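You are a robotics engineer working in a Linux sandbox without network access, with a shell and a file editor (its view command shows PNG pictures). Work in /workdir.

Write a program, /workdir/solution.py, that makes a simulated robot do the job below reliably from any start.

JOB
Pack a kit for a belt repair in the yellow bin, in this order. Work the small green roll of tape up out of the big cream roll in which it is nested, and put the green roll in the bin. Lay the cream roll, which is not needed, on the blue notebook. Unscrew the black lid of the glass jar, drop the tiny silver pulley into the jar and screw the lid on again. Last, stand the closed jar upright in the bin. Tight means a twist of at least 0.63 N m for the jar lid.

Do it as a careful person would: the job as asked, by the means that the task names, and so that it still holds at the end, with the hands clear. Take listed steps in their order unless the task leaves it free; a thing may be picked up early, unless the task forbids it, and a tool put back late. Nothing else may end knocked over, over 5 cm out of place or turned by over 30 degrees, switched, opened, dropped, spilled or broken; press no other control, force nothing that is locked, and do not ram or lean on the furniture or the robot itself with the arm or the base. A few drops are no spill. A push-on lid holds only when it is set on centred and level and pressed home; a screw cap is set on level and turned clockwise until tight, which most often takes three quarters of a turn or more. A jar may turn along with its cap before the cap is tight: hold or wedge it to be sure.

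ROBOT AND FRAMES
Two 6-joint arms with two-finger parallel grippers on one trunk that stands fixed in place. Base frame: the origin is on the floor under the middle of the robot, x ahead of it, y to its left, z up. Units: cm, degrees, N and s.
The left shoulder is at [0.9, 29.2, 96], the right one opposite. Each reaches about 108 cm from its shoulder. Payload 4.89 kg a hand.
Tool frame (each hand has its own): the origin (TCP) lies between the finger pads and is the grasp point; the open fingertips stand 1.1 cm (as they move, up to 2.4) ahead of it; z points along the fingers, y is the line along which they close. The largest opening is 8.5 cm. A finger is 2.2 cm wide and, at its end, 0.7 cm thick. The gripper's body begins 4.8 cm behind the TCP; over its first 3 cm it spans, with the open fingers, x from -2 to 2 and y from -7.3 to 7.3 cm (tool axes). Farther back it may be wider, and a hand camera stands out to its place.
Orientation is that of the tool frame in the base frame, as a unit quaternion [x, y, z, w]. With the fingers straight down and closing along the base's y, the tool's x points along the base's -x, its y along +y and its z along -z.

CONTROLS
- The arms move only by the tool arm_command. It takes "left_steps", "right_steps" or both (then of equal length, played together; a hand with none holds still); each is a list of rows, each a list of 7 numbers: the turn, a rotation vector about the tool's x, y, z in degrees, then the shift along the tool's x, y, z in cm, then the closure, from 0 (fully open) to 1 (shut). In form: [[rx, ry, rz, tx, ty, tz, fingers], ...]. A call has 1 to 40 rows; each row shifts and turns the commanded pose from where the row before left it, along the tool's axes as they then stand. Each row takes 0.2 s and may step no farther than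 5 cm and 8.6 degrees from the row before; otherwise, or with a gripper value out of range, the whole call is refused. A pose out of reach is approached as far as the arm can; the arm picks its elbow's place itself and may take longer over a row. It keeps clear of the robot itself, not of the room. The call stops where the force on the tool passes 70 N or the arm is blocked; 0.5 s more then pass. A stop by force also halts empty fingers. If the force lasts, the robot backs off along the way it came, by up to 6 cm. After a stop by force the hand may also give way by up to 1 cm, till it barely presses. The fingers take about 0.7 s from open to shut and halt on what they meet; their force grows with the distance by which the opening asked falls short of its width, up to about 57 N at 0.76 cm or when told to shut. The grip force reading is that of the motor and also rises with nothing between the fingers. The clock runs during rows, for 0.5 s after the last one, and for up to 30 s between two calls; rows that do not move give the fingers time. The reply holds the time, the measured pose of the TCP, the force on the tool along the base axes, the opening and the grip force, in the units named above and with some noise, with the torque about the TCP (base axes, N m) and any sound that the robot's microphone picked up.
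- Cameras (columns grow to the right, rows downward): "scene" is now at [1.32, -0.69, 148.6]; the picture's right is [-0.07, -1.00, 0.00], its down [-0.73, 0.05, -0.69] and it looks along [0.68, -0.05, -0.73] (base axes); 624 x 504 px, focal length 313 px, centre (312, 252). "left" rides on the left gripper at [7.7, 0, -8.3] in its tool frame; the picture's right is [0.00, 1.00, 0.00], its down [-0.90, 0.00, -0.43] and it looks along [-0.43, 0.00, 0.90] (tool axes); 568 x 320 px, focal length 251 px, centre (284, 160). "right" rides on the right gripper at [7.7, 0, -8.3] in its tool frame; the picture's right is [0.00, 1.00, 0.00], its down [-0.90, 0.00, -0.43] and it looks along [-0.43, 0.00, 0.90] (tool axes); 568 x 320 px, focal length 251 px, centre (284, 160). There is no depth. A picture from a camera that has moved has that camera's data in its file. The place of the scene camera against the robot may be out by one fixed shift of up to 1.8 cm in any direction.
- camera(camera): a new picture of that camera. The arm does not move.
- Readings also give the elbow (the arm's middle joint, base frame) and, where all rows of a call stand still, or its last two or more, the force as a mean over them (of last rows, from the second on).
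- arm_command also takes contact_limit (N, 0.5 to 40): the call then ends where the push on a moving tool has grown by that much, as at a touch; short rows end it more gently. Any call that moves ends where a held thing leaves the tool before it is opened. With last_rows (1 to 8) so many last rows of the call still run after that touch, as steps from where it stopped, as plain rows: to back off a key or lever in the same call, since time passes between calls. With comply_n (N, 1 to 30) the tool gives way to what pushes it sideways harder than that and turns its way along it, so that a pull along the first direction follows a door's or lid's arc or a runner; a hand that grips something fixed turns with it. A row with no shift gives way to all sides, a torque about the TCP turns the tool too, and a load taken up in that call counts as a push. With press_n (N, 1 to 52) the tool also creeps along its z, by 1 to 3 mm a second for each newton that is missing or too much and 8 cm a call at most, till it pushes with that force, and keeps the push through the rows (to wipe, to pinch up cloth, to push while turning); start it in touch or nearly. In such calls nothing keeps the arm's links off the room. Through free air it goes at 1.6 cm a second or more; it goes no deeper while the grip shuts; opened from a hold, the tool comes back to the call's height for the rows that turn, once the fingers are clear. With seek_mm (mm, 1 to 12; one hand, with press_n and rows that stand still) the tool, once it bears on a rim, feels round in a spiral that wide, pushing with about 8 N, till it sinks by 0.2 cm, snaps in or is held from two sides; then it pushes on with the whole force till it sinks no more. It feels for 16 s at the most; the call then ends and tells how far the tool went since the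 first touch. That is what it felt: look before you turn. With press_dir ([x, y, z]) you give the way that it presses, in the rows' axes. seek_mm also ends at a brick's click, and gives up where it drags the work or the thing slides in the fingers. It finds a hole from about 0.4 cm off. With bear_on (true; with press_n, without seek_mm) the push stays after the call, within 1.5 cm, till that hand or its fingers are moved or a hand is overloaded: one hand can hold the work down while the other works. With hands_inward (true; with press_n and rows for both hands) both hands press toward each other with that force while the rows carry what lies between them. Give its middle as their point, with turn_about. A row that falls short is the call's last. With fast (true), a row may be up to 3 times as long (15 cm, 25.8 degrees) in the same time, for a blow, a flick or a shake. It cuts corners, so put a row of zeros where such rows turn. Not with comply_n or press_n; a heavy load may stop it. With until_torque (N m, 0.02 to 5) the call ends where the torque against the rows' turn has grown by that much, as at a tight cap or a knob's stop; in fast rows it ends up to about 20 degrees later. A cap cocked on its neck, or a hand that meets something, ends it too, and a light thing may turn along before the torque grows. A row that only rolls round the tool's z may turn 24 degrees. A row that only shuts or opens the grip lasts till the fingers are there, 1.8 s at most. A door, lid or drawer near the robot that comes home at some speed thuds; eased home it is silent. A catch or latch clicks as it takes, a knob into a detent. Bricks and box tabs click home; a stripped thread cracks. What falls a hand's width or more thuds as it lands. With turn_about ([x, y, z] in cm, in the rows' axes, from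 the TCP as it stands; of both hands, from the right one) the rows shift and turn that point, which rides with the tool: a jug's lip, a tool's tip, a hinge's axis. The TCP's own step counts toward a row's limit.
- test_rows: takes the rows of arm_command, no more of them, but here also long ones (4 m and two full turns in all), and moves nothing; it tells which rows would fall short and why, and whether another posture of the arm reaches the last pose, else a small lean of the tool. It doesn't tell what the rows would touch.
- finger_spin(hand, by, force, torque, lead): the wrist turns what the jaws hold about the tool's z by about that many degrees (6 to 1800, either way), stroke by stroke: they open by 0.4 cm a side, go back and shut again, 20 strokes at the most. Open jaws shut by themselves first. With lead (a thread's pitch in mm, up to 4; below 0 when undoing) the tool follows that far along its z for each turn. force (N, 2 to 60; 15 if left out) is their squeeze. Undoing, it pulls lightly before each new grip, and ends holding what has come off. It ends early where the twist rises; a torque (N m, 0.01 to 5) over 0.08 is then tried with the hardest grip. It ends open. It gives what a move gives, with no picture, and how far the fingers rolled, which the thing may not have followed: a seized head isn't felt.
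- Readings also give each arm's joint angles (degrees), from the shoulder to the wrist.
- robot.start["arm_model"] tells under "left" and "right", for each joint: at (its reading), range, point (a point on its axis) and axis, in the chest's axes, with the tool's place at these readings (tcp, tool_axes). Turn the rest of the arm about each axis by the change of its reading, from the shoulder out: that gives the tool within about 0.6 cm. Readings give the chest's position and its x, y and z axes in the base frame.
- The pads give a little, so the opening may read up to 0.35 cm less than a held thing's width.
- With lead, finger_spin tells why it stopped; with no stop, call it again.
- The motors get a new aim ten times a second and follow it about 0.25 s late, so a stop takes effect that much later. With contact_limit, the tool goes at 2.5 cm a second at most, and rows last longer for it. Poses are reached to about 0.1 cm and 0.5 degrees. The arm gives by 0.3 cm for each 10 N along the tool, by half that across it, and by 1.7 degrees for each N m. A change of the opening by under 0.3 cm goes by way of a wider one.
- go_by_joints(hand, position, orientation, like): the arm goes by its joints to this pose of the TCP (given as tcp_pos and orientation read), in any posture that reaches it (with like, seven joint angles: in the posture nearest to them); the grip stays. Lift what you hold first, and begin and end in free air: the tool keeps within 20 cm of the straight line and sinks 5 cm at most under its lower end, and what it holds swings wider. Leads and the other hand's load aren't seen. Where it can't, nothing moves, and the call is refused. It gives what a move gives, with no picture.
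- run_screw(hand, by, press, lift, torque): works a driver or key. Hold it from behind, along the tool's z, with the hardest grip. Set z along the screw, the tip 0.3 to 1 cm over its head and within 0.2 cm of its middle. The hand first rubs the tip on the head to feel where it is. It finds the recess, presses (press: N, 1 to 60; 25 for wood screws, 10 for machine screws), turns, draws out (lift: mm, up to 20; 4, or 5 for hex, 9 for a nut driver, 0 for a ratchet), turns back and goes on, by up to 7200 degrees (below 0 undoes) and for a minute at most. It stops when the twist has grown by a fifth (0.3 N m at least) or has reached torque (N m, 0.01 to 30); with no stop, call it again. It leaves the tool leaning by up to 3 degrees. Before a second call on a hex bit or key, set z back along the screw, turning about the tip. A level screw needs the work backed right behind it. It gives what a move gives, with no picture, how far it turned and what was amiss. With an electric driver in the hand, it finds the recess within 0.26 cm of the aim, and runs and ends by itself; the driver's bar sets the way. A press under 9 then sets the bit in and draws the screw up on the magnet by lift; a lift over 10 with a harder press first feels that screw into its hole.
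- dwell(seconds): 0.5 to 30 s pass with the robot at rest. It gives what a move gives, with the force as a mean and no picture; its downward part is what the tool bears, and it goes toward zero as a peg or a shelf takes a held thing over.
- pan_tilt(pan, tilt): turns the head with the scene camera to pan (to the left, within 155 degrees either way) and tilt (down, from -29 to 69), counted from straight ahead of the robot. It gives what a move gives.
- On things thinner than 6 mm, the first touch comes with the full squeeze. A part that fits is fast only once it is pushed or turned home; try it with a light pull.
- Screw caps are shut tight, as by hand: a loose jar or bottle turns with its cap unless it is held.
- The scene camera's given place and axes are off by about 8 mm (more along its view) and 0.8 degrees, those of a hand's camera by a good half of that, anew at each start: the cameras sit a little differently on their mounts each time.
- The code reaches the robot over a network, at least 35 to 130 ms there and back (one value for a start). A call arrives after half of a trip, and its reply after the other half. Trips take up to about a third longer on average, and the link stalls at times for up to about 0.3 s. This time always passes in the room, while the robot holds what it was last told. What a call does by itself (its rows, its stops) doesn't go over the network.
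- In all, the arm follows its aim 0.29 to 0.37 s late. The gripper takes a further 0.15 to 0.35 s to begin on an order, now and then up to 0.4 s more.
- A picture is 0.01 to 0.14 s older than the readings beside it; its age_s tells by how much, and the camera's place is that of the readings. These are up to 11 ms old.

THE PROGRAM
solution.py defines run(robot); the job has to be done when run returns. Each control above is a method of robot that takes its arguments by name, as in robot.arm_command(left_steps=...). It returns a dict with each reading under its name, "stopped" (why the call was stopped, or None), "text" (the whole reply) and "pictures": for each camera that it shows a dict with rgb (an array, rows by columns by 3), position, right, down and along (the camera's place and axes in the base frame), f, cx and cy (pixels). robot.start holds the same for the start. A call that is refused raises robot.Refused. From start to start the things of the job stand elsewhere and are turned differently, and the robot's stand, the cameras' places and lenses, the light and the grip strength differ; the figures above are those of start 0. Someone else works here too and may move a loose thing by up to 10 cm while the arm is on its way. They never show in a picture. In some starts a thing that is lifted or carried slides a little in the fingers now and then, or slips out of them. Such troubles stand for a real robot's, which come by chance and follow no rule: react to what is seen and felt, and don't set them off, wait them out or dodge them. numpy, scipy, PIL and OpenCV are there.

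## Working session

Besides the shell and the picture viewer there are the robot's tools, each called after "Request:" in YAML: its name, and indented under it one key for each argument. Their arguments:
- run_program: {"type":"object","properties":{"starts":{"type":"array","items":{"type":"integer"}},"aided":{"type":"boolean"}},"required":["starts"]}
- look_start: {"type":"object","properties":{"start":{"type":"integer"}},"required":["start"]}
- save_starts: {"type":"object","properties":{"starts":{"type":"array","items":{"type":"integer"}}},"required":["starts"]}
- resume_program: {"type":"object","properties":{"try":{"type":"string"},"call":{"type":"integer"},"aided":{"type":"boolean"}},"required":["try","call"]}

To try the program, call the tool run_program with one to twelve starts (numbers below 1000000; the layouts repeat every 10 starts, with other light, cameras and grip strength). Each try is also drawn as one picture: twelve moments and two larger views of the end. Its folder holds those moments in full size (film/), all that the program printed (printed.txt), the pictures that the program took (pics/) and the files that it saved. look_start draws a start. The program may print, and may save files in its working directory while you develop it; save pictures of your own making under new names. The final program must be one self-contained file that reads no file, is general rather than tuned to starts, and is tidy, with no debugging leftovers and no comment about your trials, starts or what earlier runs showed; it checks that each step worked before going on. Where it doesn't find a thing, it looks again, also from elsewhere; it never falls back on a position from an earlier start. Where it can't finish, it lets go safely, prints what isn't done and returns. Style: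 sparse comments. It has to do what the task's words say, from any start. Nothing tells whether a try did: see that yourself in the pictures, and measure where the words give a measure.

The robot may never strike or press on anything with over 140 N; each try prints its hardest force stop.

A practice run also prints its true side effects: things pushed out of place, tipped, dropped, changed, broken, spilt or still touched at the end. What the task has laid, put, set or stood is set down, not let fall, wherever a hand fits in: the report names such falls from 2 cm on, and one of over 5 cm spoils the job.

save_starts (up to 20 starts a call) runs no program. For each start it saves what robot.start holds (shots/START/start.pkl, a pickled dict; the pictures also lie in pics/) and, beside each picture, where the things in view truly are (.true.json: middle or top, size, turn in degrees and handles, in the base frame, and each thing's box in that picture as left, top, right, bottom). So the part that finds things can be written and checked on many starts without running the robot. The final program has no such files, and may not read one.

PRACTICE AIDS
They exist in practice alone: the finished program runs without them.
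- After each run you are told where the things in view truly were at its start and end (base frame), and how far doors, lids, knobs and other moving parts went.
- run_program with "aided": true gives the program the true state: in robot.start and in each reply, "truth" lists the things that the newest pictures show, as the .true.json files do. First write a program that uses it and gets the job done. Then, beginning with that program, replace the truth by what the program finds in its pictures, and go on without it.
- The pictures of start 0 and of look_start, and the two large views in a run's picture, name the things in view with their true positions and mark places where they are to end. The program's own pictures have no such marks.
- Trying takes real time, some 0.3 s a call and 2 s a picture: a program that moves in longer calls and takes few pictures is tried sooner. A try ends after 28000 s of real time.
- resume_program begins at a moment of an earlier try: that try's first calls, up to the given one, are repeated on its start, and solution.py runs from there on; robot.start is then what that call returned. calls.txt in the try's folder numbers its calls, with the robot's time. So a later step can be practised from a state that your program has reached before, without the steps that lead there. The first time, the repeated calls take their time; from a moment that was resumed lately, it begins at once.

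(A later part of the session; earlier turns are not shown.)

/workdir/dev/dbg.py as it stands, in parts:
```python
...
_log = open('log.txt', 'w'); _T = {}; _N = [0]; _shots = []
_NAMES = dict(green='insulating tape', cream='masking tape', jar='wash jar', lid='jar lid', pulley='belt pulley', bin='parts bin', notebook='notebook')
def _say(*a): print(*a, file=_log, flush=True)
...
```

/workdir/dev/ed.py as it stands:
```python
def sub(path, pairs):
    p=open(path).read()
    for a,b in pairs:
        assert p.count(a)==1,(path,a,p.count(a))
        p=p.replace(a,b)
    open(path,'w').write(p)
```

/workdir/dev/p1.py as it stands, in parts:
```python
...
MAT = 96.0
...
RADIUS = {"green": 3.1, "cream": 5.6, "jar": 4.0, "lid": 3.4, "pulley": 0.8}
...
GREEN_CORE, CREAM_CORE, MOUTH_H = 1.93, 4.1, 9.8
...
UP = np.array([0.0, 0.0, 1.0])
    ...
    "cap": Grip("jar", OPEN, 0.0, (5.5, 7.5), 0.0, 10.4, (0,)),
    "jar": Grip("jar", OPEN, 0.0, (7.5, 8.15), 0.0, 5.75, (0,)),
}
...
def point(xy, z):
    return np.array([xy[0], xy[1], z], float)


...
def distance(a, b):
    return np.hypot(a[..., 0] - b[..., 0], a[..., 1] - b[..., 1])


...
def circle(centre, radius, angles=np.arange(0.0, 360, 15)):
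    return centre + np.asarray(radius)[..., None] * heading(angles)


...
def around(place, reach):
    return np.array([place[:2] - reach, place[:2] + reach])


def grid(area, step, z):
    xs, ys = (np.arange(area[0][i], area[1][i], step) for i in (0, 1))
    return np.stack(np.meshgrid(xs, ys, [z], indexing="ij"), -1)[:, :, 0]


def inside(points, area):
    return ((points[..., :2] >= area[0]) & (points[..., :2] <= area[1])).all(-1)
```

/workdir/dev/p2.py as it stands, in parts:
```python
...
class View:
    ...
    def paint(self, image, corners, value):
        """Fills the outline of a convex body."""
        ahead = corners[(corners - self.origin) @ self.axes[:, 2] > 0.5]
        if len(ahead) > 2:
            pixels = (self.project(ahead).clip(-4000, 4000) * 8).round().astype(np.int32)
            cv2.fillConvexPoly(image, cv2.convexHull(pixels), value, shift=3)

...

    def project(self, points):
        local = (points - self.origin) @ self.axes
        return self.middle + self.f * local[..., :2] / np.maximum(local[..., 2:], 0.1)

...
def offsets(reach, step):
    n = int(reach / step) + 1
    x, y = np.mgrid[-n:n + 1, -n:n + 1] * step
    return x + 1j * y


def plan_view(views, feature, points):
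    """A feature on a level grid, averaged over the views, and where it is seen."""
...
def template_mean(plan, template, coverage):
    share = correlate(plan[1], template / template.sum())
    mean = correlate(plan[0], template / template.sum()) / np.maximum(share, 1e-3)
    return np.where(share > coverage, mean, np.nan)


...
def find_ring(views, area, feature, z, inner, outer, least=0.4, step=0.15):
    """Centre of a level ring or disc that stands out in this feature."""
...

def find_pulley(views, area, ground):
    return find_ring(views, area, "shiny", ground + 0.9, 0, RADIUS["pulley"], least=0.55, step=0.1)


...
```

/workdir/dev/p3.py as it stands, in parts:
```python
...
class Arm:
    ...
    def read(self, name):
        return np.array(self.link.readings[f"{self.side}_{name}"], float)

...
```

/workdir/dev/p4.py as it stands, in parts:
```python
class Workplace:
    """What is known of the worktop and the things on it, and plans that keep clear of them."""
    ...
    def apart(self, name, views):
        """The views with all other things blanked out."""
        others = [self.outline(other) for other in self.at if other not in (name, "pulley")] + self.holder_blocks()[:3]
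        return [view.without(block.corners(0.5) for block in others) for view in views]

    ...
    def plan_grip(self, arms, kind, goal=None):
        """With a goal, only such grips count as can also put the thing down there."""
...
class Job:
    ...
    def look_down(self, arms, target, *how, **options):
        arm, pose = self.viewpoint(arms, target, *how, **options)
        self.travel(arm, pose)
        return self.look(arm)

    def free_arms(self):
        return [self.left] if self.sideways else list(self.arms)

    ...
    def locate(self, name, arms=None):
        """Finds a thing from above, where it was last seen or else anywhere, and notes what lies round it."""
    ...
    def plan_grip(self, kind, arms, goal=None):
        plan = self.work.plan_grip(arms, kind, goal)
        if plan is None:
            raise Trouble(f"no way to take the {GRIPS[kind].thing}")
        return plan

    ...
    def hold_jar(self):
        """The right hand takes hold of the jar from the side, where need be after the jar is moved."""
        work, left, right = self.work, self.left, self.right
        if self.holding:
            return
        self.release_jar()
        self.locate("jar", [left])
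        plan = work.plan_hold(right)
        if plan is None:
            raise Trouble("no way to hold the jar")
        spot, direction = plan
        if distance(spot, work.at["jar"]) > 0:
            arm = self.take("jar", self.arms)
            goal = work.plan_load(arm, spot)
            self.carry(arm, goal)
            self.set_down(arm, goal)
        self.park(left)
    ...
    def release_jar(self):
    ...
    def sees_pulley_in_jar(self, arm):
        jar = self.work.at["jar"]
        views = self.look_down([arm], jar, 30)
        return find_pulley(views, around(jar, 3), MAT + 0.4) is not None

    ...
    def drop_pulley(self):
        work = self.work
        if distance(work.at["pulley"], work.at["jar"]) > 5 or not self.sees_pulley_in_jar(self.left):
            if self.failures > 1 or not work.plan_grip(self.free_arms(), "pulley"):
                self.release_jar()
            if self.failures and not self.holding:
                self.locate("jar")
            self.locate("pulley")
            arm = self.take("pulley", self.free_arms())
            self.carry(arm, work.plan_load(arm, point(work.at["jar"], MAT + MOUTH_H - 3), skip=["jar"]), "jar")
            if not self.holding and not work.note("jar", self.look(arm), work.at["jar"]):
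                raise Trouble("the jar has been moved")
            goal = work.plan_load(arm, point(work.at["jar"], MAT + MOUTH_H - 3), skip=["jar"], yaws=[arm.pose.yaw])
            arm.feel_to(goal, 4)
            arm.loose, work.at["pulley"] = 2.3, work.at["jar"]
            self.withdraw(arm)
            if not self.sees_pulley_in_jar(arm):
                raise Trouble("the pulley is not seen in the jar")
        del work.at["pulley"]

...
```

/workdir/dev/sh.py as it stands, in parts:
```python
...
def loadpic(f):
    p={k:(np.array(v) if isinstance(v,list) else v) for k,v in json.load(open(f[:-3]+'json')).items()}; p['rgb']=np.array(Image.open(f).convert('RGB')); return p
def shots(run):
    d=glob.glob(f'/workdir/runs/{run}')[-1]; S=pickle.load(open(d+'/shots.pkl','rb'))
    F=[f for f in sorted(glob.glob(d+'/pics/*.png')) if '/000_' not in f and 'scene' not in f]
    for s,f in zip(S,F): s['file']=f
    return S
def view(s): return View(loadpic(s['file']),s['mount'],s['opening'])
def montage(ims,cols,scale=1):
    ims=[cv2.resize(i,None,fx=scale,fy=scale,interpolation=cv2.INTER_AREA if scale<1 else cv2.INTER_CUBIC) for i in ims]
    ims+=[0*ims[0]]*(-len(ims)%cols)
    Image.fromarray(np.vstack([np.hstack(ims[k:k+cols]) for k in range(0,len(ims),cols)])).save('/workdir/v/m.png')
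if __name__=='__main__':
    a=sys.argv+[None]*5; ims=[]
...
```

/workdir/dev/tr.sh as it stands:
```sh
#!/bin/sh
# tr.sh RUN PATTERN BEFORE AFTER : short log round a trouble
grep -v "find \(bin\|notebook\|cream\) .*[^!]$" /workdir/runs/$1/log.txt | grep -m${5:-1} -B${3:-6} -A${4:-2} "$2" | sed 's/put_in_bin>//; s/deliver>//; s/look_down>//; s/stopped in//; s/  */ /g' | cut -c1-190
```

```bash
cd /workdir; cat dev/x1.py; cat runs/019*/printed.txt | cut -c1-200 | head -50
```

```text
def run(robot):
    np.set_printoptions(precision=2, suppress=True)
    link = Link(robot)
    link.readings = dict(robot.start, arm_model={s: {"point": [[0.9, 29.2 * k, 0]]} for s, k in (("left", 1), ("right", -1))})
    arm = Arm(link, "right")
    def jar():
        t = [t for t in robot.camera(camera="right")["truth"] if t["name"] == "wash jar"][0]
        return np.array(t["centre"]), t["yaw"], t["tilt"]
    yaw0 = arm.pose.yaw
    home = jar()[0]
    for k in range(10):
        c, yaw, tilt = jar()
        if tilt: break
        h = 6.2 if k % 2 else 10.2
        pose = Pose(point(c, MAT + h), yaw0, 0)
        arm.move(lifted(pose, 17 - h)); arm.move(lifted(pose, 2.5), 2); arm.settle(lifted(pose, 2.5)); arm.move(pose, .3)
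        arm.fingers(0); out = [arm.opening]; w = arm.opening
        pose = pose._replace(place=point(home, MAT + h))
        for goal in (lifted(pose, 4), pose._replace(place=pose.place + [0, -5, 4]), lifted(pose, 4)):
            stopped = arm.try_move(goal, 1.5); j = jar()
            out.append("w %.2f slid %.2f tilt %d" % (arm.opening, arm.place[2] - j[0][2] - (h - 4.9), j[2]))
            if stopped or arm.opening < w - 1.5: break
        else:
            arm.try_move(lifted(pose, -0.6), .3, contact_limit=4)
        print(k, h, out, stopped)
        arm.fingers(OPEN); arm.rise(113, 2.5)
0 10.2 [6.95, 'w 6.69 slid 0.87 tilt 15', 'w 6.69 slid 1.00 tilt 14', 'w 6.69 slid 1.00 tilt 14'] None
1 6.2 [7.99, 'w 7.99 slid -0.00 tilt 1', 'w 7.99 slid -0.03 tilt 0', 'w 7.99 slid -0.06 tilt 0'] None
2 10.2 [6.16, 'w 6.16 slid -0.04 tilt 0', 'w 6.16 slid 0.02 tilt 0', 'w 6.16 slid -0.00 tilt 0'] None
3 6.2 [7.85, 'w 7.85 slid 0.04 tilt 1', 'w 7.85 slid 0.09 tilt 0', 'w 7.85 slid 0.06 tilt 0'] None
4 10.2 [6.18, 'w 6.18 slid 0.06 tilt 0', 'w 6.18 slid -0.02 tilt 1', 'w 6.18 slid -0.05 tilt 0'] None
5 6.2 [7.86, 'w 7.86 slid -0.03 tilt 1', 'w 7.86 slid 0.01 tilt 1', 'w 7.86 slid 0.01 tilt 0'] None
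6 10.2 [6.08, 'w 6.08 slid 0.02 tilt 0', 'w 6.08 slid 0.12 tilt 0', 'w 6.08 slid 0.07 tilt 0'] None
7 6.2 [7.8, 'w 7.80 slid 0.01 tilt 0', 'w 7.80 slid 0.03 tilt 0', 'w 7.80 slid 0.04 tilt 0'] None
8 10.2 [6.08, 'w 6.08 slid 0.03 tilt 1', 'w 6.08 slid -0.06 tilt 0', 'w 6.08 slid -0.02 tilt 0'] None
9 6.2 [7.8, 'w 7.80 slid -0.00 tilt 0', 'w 7.80 slid 0.01 tilt 0', 'w 7.80 slid 0.01 tilt 0'] None
```

```bash
cd /workdir && grep -n "close_jar\|      lid \|pack_jar\|TROUBLE" runs/017_start52/log.txt | sed 's/  */ /g' | cut -c1-230 | sed -n 1,70p
```

```text
225:163 428s close_jar>hold_jar>locate>look_down>travel>park r [ 30.85 -27.81 135.96] F [0.2, 0.7, -0.9] w 8.52 g 0.0 
226:164 430s close_jar>hold_jar>locate>look_down>travel>park r [ 30.79 -33.94 136.14] F [-0.5, -0.8, 0.4] w 8.52 g 0.1 
227:165 432s close_jar>hold_jar>locate>look_down>travel l [ 30.8 27.77 136.07] F [0.3, -0.3, 0.3] w 8.5 g 0.1 
228:166 436s close_jar>hold_jar>locate>look_down>travel l [ 49.55 2.07 122.36] F [0.7, 0.1, 0.2] w 8.5 g 0.0 
229:167 close_jar>hold_jar>locate>look_down PIC left
230: lid [59.2, 3.5, 96.7] [96.0, 97.5] tilt 0 yaw 57.0 jar [44.5, -0.8, 100.9] -119.0
235:168 442s close_jar>hold_jar>park l [ 30.89 27.84 136.01] F [-0.1, 0.2, -0.2] w 8.5 g 0.1 
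236:169 444s close_jar>hold_jar>park l [ 30.69 33.93 136.25] F [-0.9, -0.1, 1.0] w 8.5 g 0.0 
237:170 448s close_jar>hold_jar>swing r [ 38.79 -5.68 128.05] F [-0.8, -0.4, 0.1] w 8.52 g 0.1 
238:171 450s close_jar>hold_jar r [ 38.89 -5.65 113.9 ] F [1.0, -0.2, -0.8] w 8.52 g 0.1 
239:172 452s close_jar>hold_jar>locate>look_down>travel l [ 30.81 27.9 136.16] F [-0.8, 0.0, 0.2] w 8.5 g 0.0 
240:173 456s close_jar>hold_jar>locate>look_down>travel l [ 49.55 1.93 122.35] F [0.0, -0.1, -1.0] w 8.5 g 0.1 
241:174 close_jar>hold_jar>locate>look_down PIC left
242: lid [59.2, 3.5, 96.7] [96.0, 97.5] tilt 0 yaw 57.0 jar [44.5, -0.8, 100.9] -119.0
247:175 460s close_jar>hold_jar>travel l [ 51.55 -0.91 117.08] F [0.2, 0.4, -0.5] w 8.5 g 0.2 
248:176 466s close_jar>hold_jar>feel_to r [ 38.76 -5.82 102.15] F [-0.5, -0.2, 0.4] w 8.52 g 0.1 
249:177 close_jar>hold_jar PIC left
250: lid [59.2, 3.5, 96.7] [96.0, 97.5] tilt 0 yaw 57.0 jar [44.5, -0.8, 100.9] -119.0
252:178 468s close_jar>hold_jar>feel_to r [ 40.34 -4.48 101.88] F [0.0, -0.4, 0.7] w 8.52 g 0.1 
253:179 470s close_jar>hold_jar>settle r [ 40.2 -4.59 101.96] F [1.1, -0.4, -0.7] w 8.52 g 0.1 
254:180 472s close_jar>hold_jar>settle r [ 40.21 -4.48 101.96] F [-0.2, 0.9, -0.1] w 8.52 g 0.0 
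255:181 476s close_jar>hold_jar r [ 44.55 -0.96 102.08] F [0.0, -0.4, 0.5] w 8.52 g 0.1 
256:182 478s close_jar>hold_jar>fingers r [ 44.64 -0.98 102.09] F [-1.6, 0.5, -0.1] w 7.78 g 49.4 
257:183 close_jar>hold_jar PIC left
258: lid [59.2, 3.5, 96.7] [96.0, 97.5] tilt 0 yaw 57.0 jar [44.7, -0.9, 100.9] -120.0
260:184 482s close_jar>locate>look_down>travel l [ 62.02 8.61 122.33] F [0.0, -0.9, -0.6] w 8.5 g 0.0 
261:185 close_jar>locate>look_down PIC left
262: lid [59.2, 3.5, 96.7] [96.0, 97.5] tilt 0 yaw 57.0 jar [44.7, -0.9, 100.9] -120.0
267:186 487s close_jar>take>travel l [ 59.32 3.43 117.08] F [-0.7, -0.1, 1.2] w 8.5 g 0.2 
268:187 close_jar>take PIC left
269: lid [59.2, 3.5, 96.7] [96.0, 97.5] tilt 0 yaw 57.0 jar [44.7, -0.9, 100.9] -120.0
271:188 495s close_jar>take>close_in>feel_to l [ 59.19 3.4 100.46] F [-1.1, -0.2, -0.3] w 8.5 g 0.0 
272:189 498s close_jar>take>close_in l [59.2 3.46 97.97] F [0.4, 0.0, 0.5] w 8.5 g 0.0 
273:190 500s close_jar>take>fingers l [59.2 3.46 97.99] F [-0.6, -0.1, -0.1] w 6.66 g 50.2 
274:191 503s close_jar>carry>rise l [ 59.15 3.55 110.43] F [-0.2, -1.4, 0.0] w 6.66 g 49.6 
275:192 506s close_jar>carry l [ 44.65 -0.93 110.58] F [0.7, 0.2, 0.4] w 6.66 g 49.9 
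276:193 close_jar PIC left
277: lid [44.7, -0.9, 109.4] [108.6, 110.1] tilt 1 yaw 68.0 jar [44.7, -0.9, 100.9] -120.0
278:194 508s close_jar>touch_down l [ 44.73 -0.95 107.8 ] F [0.0, -0.1, -0.6] w 6.66 g 50.4 
279:195 511s close_jar>touch_down l [ 44.72 -0.93 106.94] F [-0.1, 0.1, 0.6] w 6.66 g 49.8 stopped in row 10 (left hand): touch 
280:196 512s close_jar>let_go>fingers l [ 44.71 -0.94 106.94] F [0.6, -0.2, 0.7] w 8.5 g 0.1 
281:197 514s close_jar l [ 44.78 -0.98 106.72] F [-0.8, 0.8, -0.5] w 8.5 g 0.0 
282:198 544s close_jar>spin l [ 44.9 -1. 106.55] F [0.2, 0.5, 0.1] w 8.16 g 0.0 the twist at the wrist rose to the torque asked for {'fingers rolled': 252.0, 'strokes': 4}
283:199 546s close_jar>fingers l [ 44.89 -1.02 106.6 ] F [0.4, 0.0, 0.4] w 6.7 g 49.9 
284:200 548s close_jar l [ 44.83 -1.06 106.59] F [-1.0, -0.3, 0.3] w 6.7 g 50.4 stopped in row 5 (left hand): the torque grew by the amount asked 
285:201 550s close_jar>withdraw>let_go>fingers l [ 44.85 -1.08 106.59] F [-0.3, 0.4, -0.2] w 8.47 g 0.1 
286:202 552s close_jar>withdraw>rise l [ 44.82 -1.03 113.02] F [0.1, 0.5, 0.5] w 8.47 g 0.1 
287:203 close_jar PIC right
288: lid [44.8, -1.0, 105.4] [104.6, 106.2] tilt 1 yaw 154.0 jar [44.8, -1.0, 100.9] -126.0
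290:204 554s pack_jar>release_jar>park>rise l [ 44.81 -1.03 116.96] F [0.0, -0.3, 0.0] w 8.47 g 0.0 
291:205 558s pack_jar>release_jar>park l [ 30.8 27.79 136.05] F [0.0, 1.0, -0.4] w 8.47 g 0.0 
292:206 559s pack_jar>release_jar>park l [ 30.88 33.98 136.23] F [0.7, -0.4, 0.2] w 8.47 g 0.1 
293:207 561s pack_jar>release_jar>fingers r [ 44.67 -1.04 102.11] F [-0.8, 0.4, -0.2] w 8.53 g 0.1 
294:208 563s pack_jar>release_jar r [ 38.82 -5.79 102.08] F [-0.1, -0.5, -0.4] w 8.53 g 0.0 
295:209 566s pack_jar>release_jar>rise r [ 38.87 -5.71 128.01] F [-1.1, -0.3, 0.1] w 8.53 g 0.0 
296:210 570s pack_jar>release_jar>swing r [ 30.81 -33.86 136.21] F [0.6, -0.4, 0.0] w 8.53 g 0.0 
297:211 572s pack_jar>locate>look_down>travel r [ 30.83 -27.81 136.08] F [0.7, 0.3, 0.3] w 8.53 g 0.0 
298:212 576s pack_jar>locate>look_down>travel r [ 50.51 -0.92 122.35] F [-0.1, 0.9, -0.1] w 8.53 g 0.1 
299:213 pack_jar>locate>look_down PIC right
304:214 580s pack_jar>take>travel r [ 44.64 -1.04 112.93] F [-0.1, 0.6, -0.2] w 8.53 g 0.0 
305:215 pack_jar>take PIC right
307:216 585s pack_jar>take>close_in>feel_to r [ 44.8 -0.92 104.32] F [-1.0, 0.3, -0.3] w 8.53 g 0.0 
308:217 586s pack_jar>take>close_in>settle r [ 44.67 -0.98 104.22] F [0.1, -0.5, -0.1] w 8.53 g 0.1 
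309:218 590s pack_jar>take>close_in r [ 44.7 -1.14 101.83] F [-1.2, -0.9, 1.7] w 8.53 g 0.0 
310:219 592s pack_jar>take>fingers r [ 44.69 -1.1 102.06] F [-1.3, -1.2, 7.6] w 7.91 g 50.3 
311:220 596s pack_jar>put_in_bin>deliver>carry>rise r [ 44.79 -1.15 116.47] F [0.3, 0.3, -0.2] w 0.0 g 40.8 stopped in row 10 (right hand): the held thing left the tool 
312:TROUBLE the jar left the fingers
314:222 602s pack_jar>locate>look_down>travel r [ 61.82 -26.82 122.35] F [0.4, 0.0, -0.6] w 8.56 g 0.0 
315:223 pack_jar>locate>look_down PIC right
320:224 607s pack_jar>locate>look_down>travel r [ 50.75 -1.03 122.42] F [-0.6, 0.0, 0.1] w 8.56 g 0.1 
```

```bash
cd /workdir/runs && for d in 014* 015* 016* 017*; do echo "$d: $(grep TROUBLE $d/log.txt | sed 's/TROUBLE //' | uniq -c | sed 's/  */ /g' | tr '\n' ';' | cut -c1-200)"; done
```

```text
014_start30:  1 no way to put down the cream;
014_start32: 
014_start33: 
014_start34:  1 the green left the fingers; 1 the pulley is not seen in the jar;
014_start35: 
015_start36:  1 go_by_joints was refused: it found no way there; nothing moved;
015_start37:  1 the jar is not in sight; 1 the fingers missed the pulley; 1 the jar left the fingers; 4 the jar is not in sight;
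015_start38: 
015_start39:  5 the notebook is not in sight;
015_start40: 
015_start41: 
015_start42:  1 the jar has been moved;
015_start43: 
015_start44: 
015_start45:  1 the cream left the fingers; 1 the fingers missed the cream;
016_start37:  1 the jar left the fingers;
016_start39: 
016_start42: 
016_start46:  1 the fingers missed the green;
016_start48: 
016_start50:  1 no way to put down the jar; 9 something is under the jar;
017_start47: 
017_start49:  1 the fingers missed the jar;
017_start50:  1 the cream left the fingers;
017_start51: 
017_start52:  1 the jar left the fingers; 4 the jar is not in sight;
017_start53:  1 the pulley is not seen in the jar; 1 the pulley is not in sight; 1 the jar left the fingers;
017_start54: 
017_start55:  1 the green left the fingers; 1 the fingers missed the jar; 1 the jar has slid down in the fingers;
017_start56:  1 the fingers missed the pulley; 1 the pulley is not in sight;
017_start57: 
017_start58: 
017_start59:  1 the fingers missed the green;
```

```bash
cd /workdir/dev && ./tr.sh 017_start53 "TROUBLE the pulley" 12 12; echo; ./tr.sh 017_start56 "TROUBLE the pulley" 30 14
```

```text
151 391s drop_pulley>take>close_in>settle l [ 67.85 15.72 101.09] F [0.2, -1.0, 0.3] w 3.43 g 0.1 
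152 394s drop_pulley>take>close_in l [67.85 15.72 98.64] F [0.1, -0.6, -0.3] w 3.43 g 0.1 
153 396s drop_pulley>take>fingers l [67.85 15.72 98.64] F [0.2, 0.7, -0.1] w 1.56 g 49.9 
154 398s drop_pulley>carry>rise l [ 67.85 15.64 111.24] F [0.1, -0.7, -0.1] w 1.56 g 49.8 
155 402s drop_pulley>carry l [ 49.94 18.06 111.24] F [-0.3, 0.4, 0.0] w 1.56 g 49.7 
156 405s drop_pulley>feel_to l [ 49.85 18.04 105.5 ] F [-0.1, 0.5, 0.3] w 1.56 g 49.5 
157 406s drop_pulley>withdraw>let_go>fingers l [ 49.85 18.03 105.5 ] F [-0.2, 0.1, 0.3] w 2.28 g 0.1 
158 408s drop_pulley>withdraw>rise l [ 49.99 18.08 112.9 ] F [0.9, -0.4, 0.1] w 2.28 g 0.1 
159 410s drop_pulley>withdraw>fingers l [ 49.99 18.07 112.9 ] F [-0.9, -0.3, 1.1] w 8.51 g 0.0 
160 412s drop_pulley>sees_pulley_in_jar>travel>rise l [ 49.99 18.07 117. ] F [-1.1, 0.1, 0.4] w 8.51 g 0.1 
161 414s drop_pulley>sees_pulley_in_jar>travel l [ 55.74 17.98 117.09] F [-0.4, 0.6, -0.5] w 8.51 g 0.0 
162 drop_pulley>sees_pulley_in_jar>look_down PIC left
TROUBLE the pulley is not seen in the jar
163 415s recover>withdraw>let_go>fingers l [ 55.74 17.98 117.1 ] F [0.5, 0.2, 0.2] w 8.51 g 0.0 
164 417s drop_pulley>sees_pulley_in_jar>travel l [ 55.71 18.09 116.95] F [-0.5, 0.6, -0.4] w 8.51 g 0.1 
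165 drop_pulley>sees_pulley_in_jar>look_down PIC left
166 422s drop_pulley>release_jar>park l [ 31.22 33.17 136.32] F [-0.4, -0.2, -0.8] w 8.51 g 0.1 
167 423s drop_pulley>release_jar>park l [ 31.2 34.27 136.1 ] F [0.5, 0.7, 0.7] w 8.51 g 0.0 
168 425s drop_pulley>release_jar>fingers r [ 50.08 18.12 102.07] F [-0.4, 0.2, -0.5] w 8.54 g 0.0 
169 427s drop_pulley>release_jar r [ 43.58 14.33 102.04] F [0.1, 0.4, 0.5] w 8.54 g 0.0 
170 430s drop_pulley>release_jar>rise r [ 43.55 14.38 128.11] F [-0.4, -0.1, 0.1] w 8.54 g 0.1 
171 435s drop_pulley>release_jar>swing r [ 30.8 -33.95 136.15] F [-0.6, -0.6, 0.6] w 8.54 g 0.0 
172 437s drop_pulley>locate>travel l [ 31.23 33.5 136.14] F [-0.4, -0.1, 0.6] w 8.51 g 0.1 
173 440s drop_pulley>locate>travel l [ 55.59 17.82 122.19] F [0.2, 0.5, 0.0] w 8.51 g 0.1 
174 drop_pulley>locate>look_down PIC left

TROUBLE the fingers missed the pulley
139 372s recover>withdraw>let_go>fingers l [46.82 24.86 98.8 ] F [-0.7, 1.1, 0.1] w 3.47 g 0.0 
140 375s recover>withdraw>rise l [ 46.7 24.97 113.04] F [0.4, -0.6, -0.4] w 3.47 g 0.1 
141 376s recover>withdraw>fingers l [ 46.71 24.97 113.03] F [0.1, 0.3, 0.1] w 8.51 g 0.1 
142 379s drop_pulley>locate>travel>rise l [ 46.68 24.96 116.9 ] F [-0.4, -0.2, 0.6] w 8.51 g 0.1 
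143 381s drop_pulley>locate>travel l [ 53.09 24.71 122.44] F [-0.6, 0.3, -0.6] w 8.51 g 0.2 
144 drop_pulley>locate>look_down PIC left
 find pulley None [51.3, 21.4, 96.8]
145 386s drop_pulley>locate>travel l [ 47.26 18.87 122.29] F [-0.2, 0.6, -0.3] w 8.51 g 0.0 
146 drop_pulley>locate>look_down PIC left
 find pulley None [51.3, 21.4, 96.8]
147 393s drop_pulley>locate>travel l [ 63.42 25.57 122.27] F [-0.4, -0.7, -0.4] w 8.51 g 0.1 
148 drop_pulley>locate>look_down PIC left
 find pulley None [51.3, 21.4, 96.8]
149 398s drop_pulley>locate>travel l [ 73.55 27.91 122.25] F [0.1, 0.6, -0.4] w 8.51 g 0.2 
150 drop_pulley>locate>look_down PIC left
 find pulley None [51.3, 21.4, 96.8]
151 408s drop_pulley>locate>travel l [ 70.64 5.2 122.43] F [0.0, 0.3, -0.6] w 8.51 g 0.1 
152 409s drop_pulley>locate>travel l [ 70.6 4.94 122.41] F [0.1, 0.2, 0.2] w 8.51 g 0.0 
153 drop_pulley>locate>look_down PIC left
 find pulley None [51.3, 21.4, 96.8]
154 418s drop_pulley>locate>travel l [ 61.3 9.84 122.23] F [0.8, -0.5, -0.5] w 8.51 g 0.1 
155 drop_pulley>locate>look_down PIC left
 find pulley None [51.3, 21.4, 96.8]
156 422s drop_pulley>locate>travel l [ 58.38 -7.42 122.33] F [0.9, 0.6, 0.1] w 8.51 g 0.1 
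157 drop_pulley>locate>look_down PIC left
 find pulley None [51.3, 21.4, 96.8]
158 426s drop_pulley>locate>travel l [ 74.4 -9.54 121.39] F [-0.1, 0.4, 0.0] w 8.51 g 0.1 
159 drop_pulley>locate>look_down PIC left
 find pulley None [51.3, 21.4, 96.8]
TROUBLE the pulley is not in sight
160 428s recover>withdraw>let_go>fingers l [ 74.4 -9.55 121.39] F [0.2, 0.1, 1.1] w 8.51 g 0.0 
161 436s drop_pulley>release_jar>park l [ 31.22 33.07 136.04] F [0.4, -0.8, -0.1] w 8.51 g 0.0 
162 437s drop_pulley>release_jar>park l [ 31.14 34.33 136.17] F [0.4, 0.5, -0.2] w 8.51 g 0.1 
163 438s drop_pulley>release_jar>fingers r [ 53. 14.59 101.99] F [0.1, 0.9, -0.1] w 8.53 g 0.1 
164 441s drop_pulley>release_jar r [ 46.33 10.86 101.92] F [0.4, 0.0, -0.3] w 8.53 g 0.0 
165 444s drop_pulley>release_jar>rise r [ 46.6 10.94 128.08] F [1.7, -0.1, -0.1] w 8.53 g 0.0 
166 449s drop_pulley>release_jar>swing r [ 30.81 -33.89 136.16] F [-0.2, -0.5, -0.2] w 8.53 g 0.1 
167 451s drop_pulley>locate>travel l [ 31.06 33.01 136.25] F [-0.5, -0.2, -0.8] w 8.51 g 0.1 
168 455s drop_pulley>locate>travel l [ 58.72 14.52 122.34] F [-0.2, 0.4, 0.2] w 8.51 g 0.1 
169 drop_pulley>locate>look_down PIC left
 find jar [53.08 14.49 96. ] err [ 0.08 -0.11] 
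170 459s drop_pulley>locate>travel l [ 53.04 24.63 122.31] F [-0.4, -0.2, 0.1] w 8.51 g 0.1 
171 drop_pulley>locate>look_down PIC left
 find jar [53.01 14.58 96. ] err [ 0.01 -0.02] 
```

```bash
cd /workdir/dev && cat > /tmp/a.py <<'E'
exec(open('sh.py').read().split('if __name__')[0])
ims=[]
for run in ('017_start53','014_start34','017_start56','017_start57','017_start58','015_start37'):
    for s in [s for s in shots(run) if 'sees_pulley' in s['where']][:3]:
        v=view(s); im=loadpic(s['file'])['rgb']; c=v.project(point(s['at']['jar'],97)).astype(int)
        im=np.pad(im,((80,80),(80,80),(0,0))); cr=(255*(im[c[1]+15:c[1]+145,c[0]+15:c[0]+145]/255.)**.7).astype(np.uint8)
        cr=cv2.resize(cr,None,fx=2.2,fy=2.2,interpolation=cv2.INTER_CUBIC)
        cv2.putText(cr,'%s %d'%(run[-2:],s['n']),(3,12),0,.4,(255,255,0)); ims.append(cr)
        print(run,s['n'],s['T']['belt pulley']['centre'],s['T']['belt pulley']['tilt'],s['at']['jar'])
montage(ims,5,1)
E
python3 /tmp/a.py
```

```text
017_start53 162 [49.7, 18.1, 97.2] 0 [49.93 18.03 96.  ]
017_start53 165 [49.7, 18.1, 97.2] 0 [49.93 18.03 96.  ]
017_start53 200 [49.7, 18.1, 97.2] 0 [50.01 18.1  96.  ]
014_start34 157 [44.8, 21.1, 97.2] 0 [44.81 21.08 96.  ]
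014_start34 160 [44.8, 21.1, 97.2] 0 [44.81 21.08 96.  ]
017_start56 189 [52.6, 14.5, 97.2] 0 [52.93 14.54 96.  ]
017_start57 157 [46.2, 6.1, 97.2] 0 [46.3   6.04 96.  ]
017_start58 141 [47.6, 18.3, 97.2] 0 [47.68 18.4  96.  ]
015_start37 195 [46.4, 6.1, 97.2] 0 [46.39  6.03 96.  ]
```

View /workdir/v/m.png

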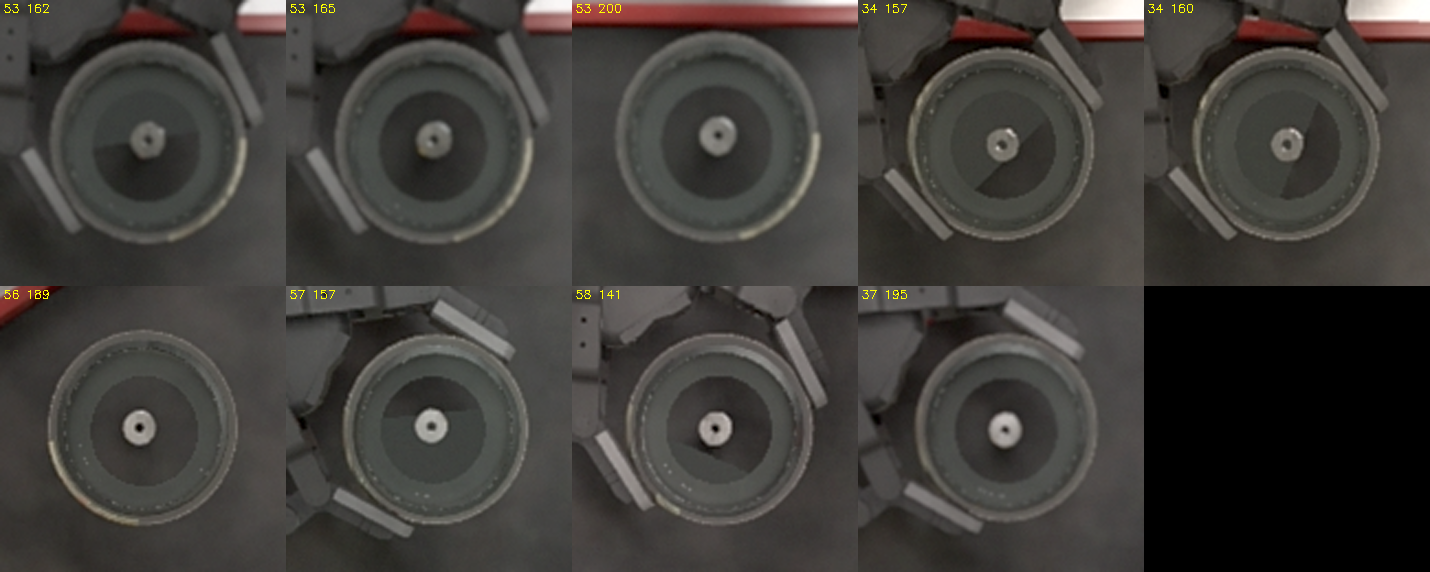

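```bash
cd /workdir/dev && cat > /tmp/a.py <<'E'
exec(open('sh.py').read().split('if __name__')[0])
import os
def score(views, area, ground, feature='shiny'):
    outer=.8; step=.1
    points = grid(area + [[-outer - 2], [outer + 2]], step, ground+.9)
    plan, radius = plan_view(views, feature, points), np.abs(offsets(outer + 2, step))
    beside = ((radius > outer + 0.7) & (radius < outer + 1.8))
    sc = template_mean(plan, (radius < outer), 0.6) - template_mean(plan, beside, 0.4)
    sc=np.where(inside(points,area),np.nan_to_num(sc,nan=-1),-1)
    return sc,points
pos=[];neg=[];mp=[];mn=[]
for d in sorted(glob.glob('/workdir/runs/01[4-7]_*')):
    run=os.path.basename(d)
    for s in shots(run):
        w=s['where']; T=s['T']
        if 'belt pulley' not in T or 'jar' not in s['at']: continue
        p=np.array(T['belt pulley']['centre']); jar=s['at']['jar']
        if 'sees_pulley' in w:
            sc,_=score([view(s)],around(jar,3),MAT+.4); pos.append(sc.max())
        elif w.startswith('drop_pulley') and distance(p,jar)>4 and not s['load']:
            v=view(s)
            if distance(v.origin,jar)<12:
                sc,_=score([v],around(jar,3),MAT+.4); neg.append(sc.max())
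            work=Workplace(s['top']); work.at=s['at']; work.angle=s['angle']
            vs=work.apart('pulley',[v]); sc,pts=score(vs,s['top']+[[.8],[-.8]],MAT)
            near=distance(pts,p)<1.5
            if distance(v.origin,p)<8: mp.append((round(float(sc[near].max()),2),run[-2:],s['n']))
            mn.append((round(float(sc[~near].max()),2),run[-2:],s['n'],pts[~near][sc[~near].argmax()][:2].round()))
print('in jar',np.sort(pos)); print('empty',np.sort(neg)); print('mat',sorted(mp)[:14],len(mp)); print('false',sorted(mn,key=lambda m:-m[0])[:12],len(mn))
E
python3 /tmp/a.py
```

```text
in jar [0.47 0.51 0.61 0.63 0.67 0.68 0.68 0.7  0.73 0.74 0.78 0.79 0.79 0.81 0.85 0.85 0.85 0.86 0.87 0.88 0.88 0.88 0.89 0.89 0.89 0.89 0.9  0.91 0.91 0.92 0.93 0.93 0.93 0.94 0.95]
empty [-1.   -1.   -1.   -1.   -1.   -1.    0.06  0.32  0.4   0.41  0.42  0.42  0.42  0.43  0.44  0.45  0.45  0.46  0.48  0.48  0.49  0.5   0.5   0.51  0.52  0.53  0.55  0.59  0.6   0.61  0.61  0.64  0.64
  0.67  0.68  0.68]
mat [(0.82, '56', 144), (0.82, '56', 171), (0.85, '38', 127), (0.87, '40', 128), (0.87, '56', 148), (0.88, '48', 130), (0.88, '58', 128), (0.89, '36', 140), (0.89, '41', 132), (0.9, '30', 137), (0.9, '30', 139), (0.9, '43', 151), (0.9, '44', 144), (0.9, '50', 117)] 59
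false [(0.58, '57', 141, array([41.,  7.])), (0.57, '43', 151, array([47., 13.])), (0.52, '37', 166, array([41.,  7.])), (0.52, '37', 178, array([41.,  8.])), (0.51, '36', 140, array([44., 38.])), (0.51, '58', 126, array([42., 10.])), (0.5, '56', 171, array([44., 38.])), (0.49, '47', 140, array([41.,  7.])), (0.49, '56', 132, array([44., 38.])), (0.48, '49', 150, array([44., 36.])), (0.48, '49', 152, array([44., 38.])), (0.48, '56', 146, array([44., 36.]))] 81
```

```bash
cd /workdir/dev && cat > /tmp/a.py <<'E'
exec(open('sh.py').read().split('if __name__')[0])
import os
def score(views, area, ground, feature='shiny'):
    outer=.8; step=.1
    points = grid(area + [[-outer - 2], [outer + 2]], step, ground+.9)
    plan, radius = plan_view(views, feature, points), np.abs(offsets(outer + 2, step))
    beside = ((radius > outer + 0.7) & (radius < outer + 1.8))
    sc = template_mean(plan, (radius < outer), 0.6) - template_mean(plan, beside, 0.3)
    return np.where(inside(points,area),np.nan_to_num(sc,nan=-1),-1).max()
def through(v,jar):
    v=copy.copy(v); m=np.zeros_like(v.seen); v.paint(m,circle(jar+UP*MOUTH_H,2.6),1); v.seen=v.seen*m; return v
pos=[];neg=[]
for d in sorted(glob.glob('/workdir/runs/01[4-7]_*')):
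    run=os.path.basename(d)
    for s in shots(run):
        w=s['where']; T=s['T']
        if 'belt pulley' not in T or 'jar' not in s['at']: continue
        p=np.array(T['belt pulley']['centre']); jar=s['at']['jar']
        if 'sees_pulley' in w or (w.startswith('close_jar>hold') and distance(view(s).origin,jar)<3):
            pos.append(score([through(view(s),jar)],around(jar,3),MAT+.4))
        elif w.startswith('drop_pulley') and distance(p,jar)>4:
            v=view(s)
            if distance(v.origin,jar)<9: neg.append((round(float(score([through(v,jar)],around(jar,3),MAT+.4)),2),round(distance(v.origin,jar))))
print('in jar',np.sort(pos)); print('empty',sorted(neg))
E
python3 /tmp/a.py
```

```text
in jar [0.47 0.51 0.61 0.63 0.67 0.68 0.68 0.7  0.73 0.74 0.78 0.79 0.79 0.81 0.83 0.84 0.85 0.85 0.85 0.86 0.86 0.86 0.86 0.86 0.87 0.87 0.87 0.87 0.87 0.88 0.88 0.88 0.88 0.88 0.88 0.88 0.89 0.89 0.89
 0.89 0.89 0.89 0.89 0.89 0.89 0.89 0.89 0.9  0.9  0.91 0.91 0.91 0.91 0.92 0.93 0.93 0.93 0.93 0.93 0.93 0.93 0.93 0.94 0.95]
empty [(0.0, 0), (0.01, 0), (0.1, 5), (0.1, 6), (0.2, 6), (0.27, 6)]
```

```bash
cd /workdir/dev && cat > /tmp/e.py <<'E'
from ed import sub
sub('p1.py',[('(7.5, 8.15), 0.0, 5.75','(7.5, 8.15), 0.0, 6.2')])
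sub('p2.py',[('''    def project(self, points):''','''    def through(self, corners):
        view, window = copy.copy(self), np.zeros_like(self.seen)
        self.paint(window, corners, 1)
        view.seen = self.seen * window
        return view

    def project(self, points):'''),
('''def find_pulley(views, area, ground):
    return find_ring(views, area, "shiny", ground + 0.9, 0, RADIUS["pulley"], least=0.55, step=0.1)''',
'''def find_pulley(views, area, ground, least=0.6):
    return find_ring(views, area, "shiny", ground + 0.9, 0, RADIUS["pulley"], least, step=0.1)'''),
('template_mean(plan, beside, 0.4)','template_mean(plan, beside, 0.3)')])
sub('p4.py',[('''        views = self.look_down([arm], jar, 30)
        return find_pulley(views, around(jar, 3), MAT + 0.4) is not None''','''        views = [view.through(circle(jar + UP * MOUTH_H, 2.6)) for view in self.look_down([arm], jar, 30)]
        return find_pulley(views, around(jar, 3), MAT + 0.4, 0.25) is not None'''),
('if self.failures > 1 or not work.plan_grip(self.free_arms(), "pulley"):','if self.failures or not work.plan_grip(self.free_arms(), "pulley"):'),
('''                self.release_jar()
            if self.failures and not self.holding:
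                self.locate("jar")
''','''                self.release_jar()
                self.locate("jar")
''')])
E
PYTHONPATH=. python3 /tmp/e.py; cat > /tmp/a.py <<'E'
exec(open('sh.py').read().split('if __name__')[0])
ims=[]
for run,ns in (('017_start52',(223,225,227,229)),('015_start37',None)):
    S=[s for s in shots(run) if 'pack_jar>locate' in s['where'] and s['T']['wash jar']['tilt']>30]
    for s in S[:(4 if ns else 2)]:
        im=(255*(loadpic(s['file'])['rgb']/255.)**.7).astype(np.uint8)
        cv2.putText(im,'%s %d'%(run[-2:],s['n']),(3,12),0,.4,(255,255,0)); ims.append(im)
    print(run,S[0]['T']['wash jar'],S[0]['T'].get('jar lid'),S[0]['T']['parts bin'], S[-1]['T']['wash jar'])
montage(ims,3,1)
E
python3 /tmp/a.py
```

```text
017_start52 {'name': 'wash jar', 'centre': [51.8, -8.8, 99.9], 'size': [8.0, 8.0, 9.8], 'yaw': -159.0, 'tilt': 90, 'foot_top_z': [94.9, 104.8]} {'name': 'jar lid', 'centre': [53.4, -13.0, 99.8], 'size': [6.8, 6.8, 1.5], 'yaw': 16.0, 'tilt': 90, 'foot_top_z': [96.1, 103.5]} {'name': 'parts bin', 'centre': [57.0, -23.9, 102.2], 'size': [15.0, 23.5, 12.5], 'yaw': -90.0, 'tilt': 0, 'foot_top_z': [96.0, 108.5], 'handles': [[45.5, -23.9, 102.5]]} {'name': 'wash jar', 'centre': [51.8, -8.8, 99.9], 'size': [8.0, 8.0, 9.8], 'yaw': -159.0, 'tilt': 90, 'foot_top_z': [94.9, 104.8]}
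015_start37 {'name': 'wash jar', 'centre': [56.4, -26.2, 100.3], 'size': [8.0, 8.0, 9.8], 'yaw': -165.0, 'tilt': 90, 'foot_top_z': [95.3, 105.2]} {'name': 'jar lid', 'centre': [57.7, -30.6, 100.2], 'size': [6.8, 6.8, 1.5], 'yaw': -163.0, 'tilt': 90, 'foot_top_z': [95.8, 104.6]} {'name': 'parts bin', 'centre': [60.7, -24.4, 102.2], 'size': [15.0, 23.5, 12.5], 'yaw': 100.0, 'tilt': 0, 'foot_top_z': [96.0, 108.5], 'handles': [[72.0, -22.4, 102.5]]} {'name': 'wash jar', 'centre': [56.4, -26.2, 100.3], 'size': [8.0, 8.0, 9.8], 'yaw': -165.0, 'tilt': 90, 'foot_top_z': [95.3, 105.2]}
```

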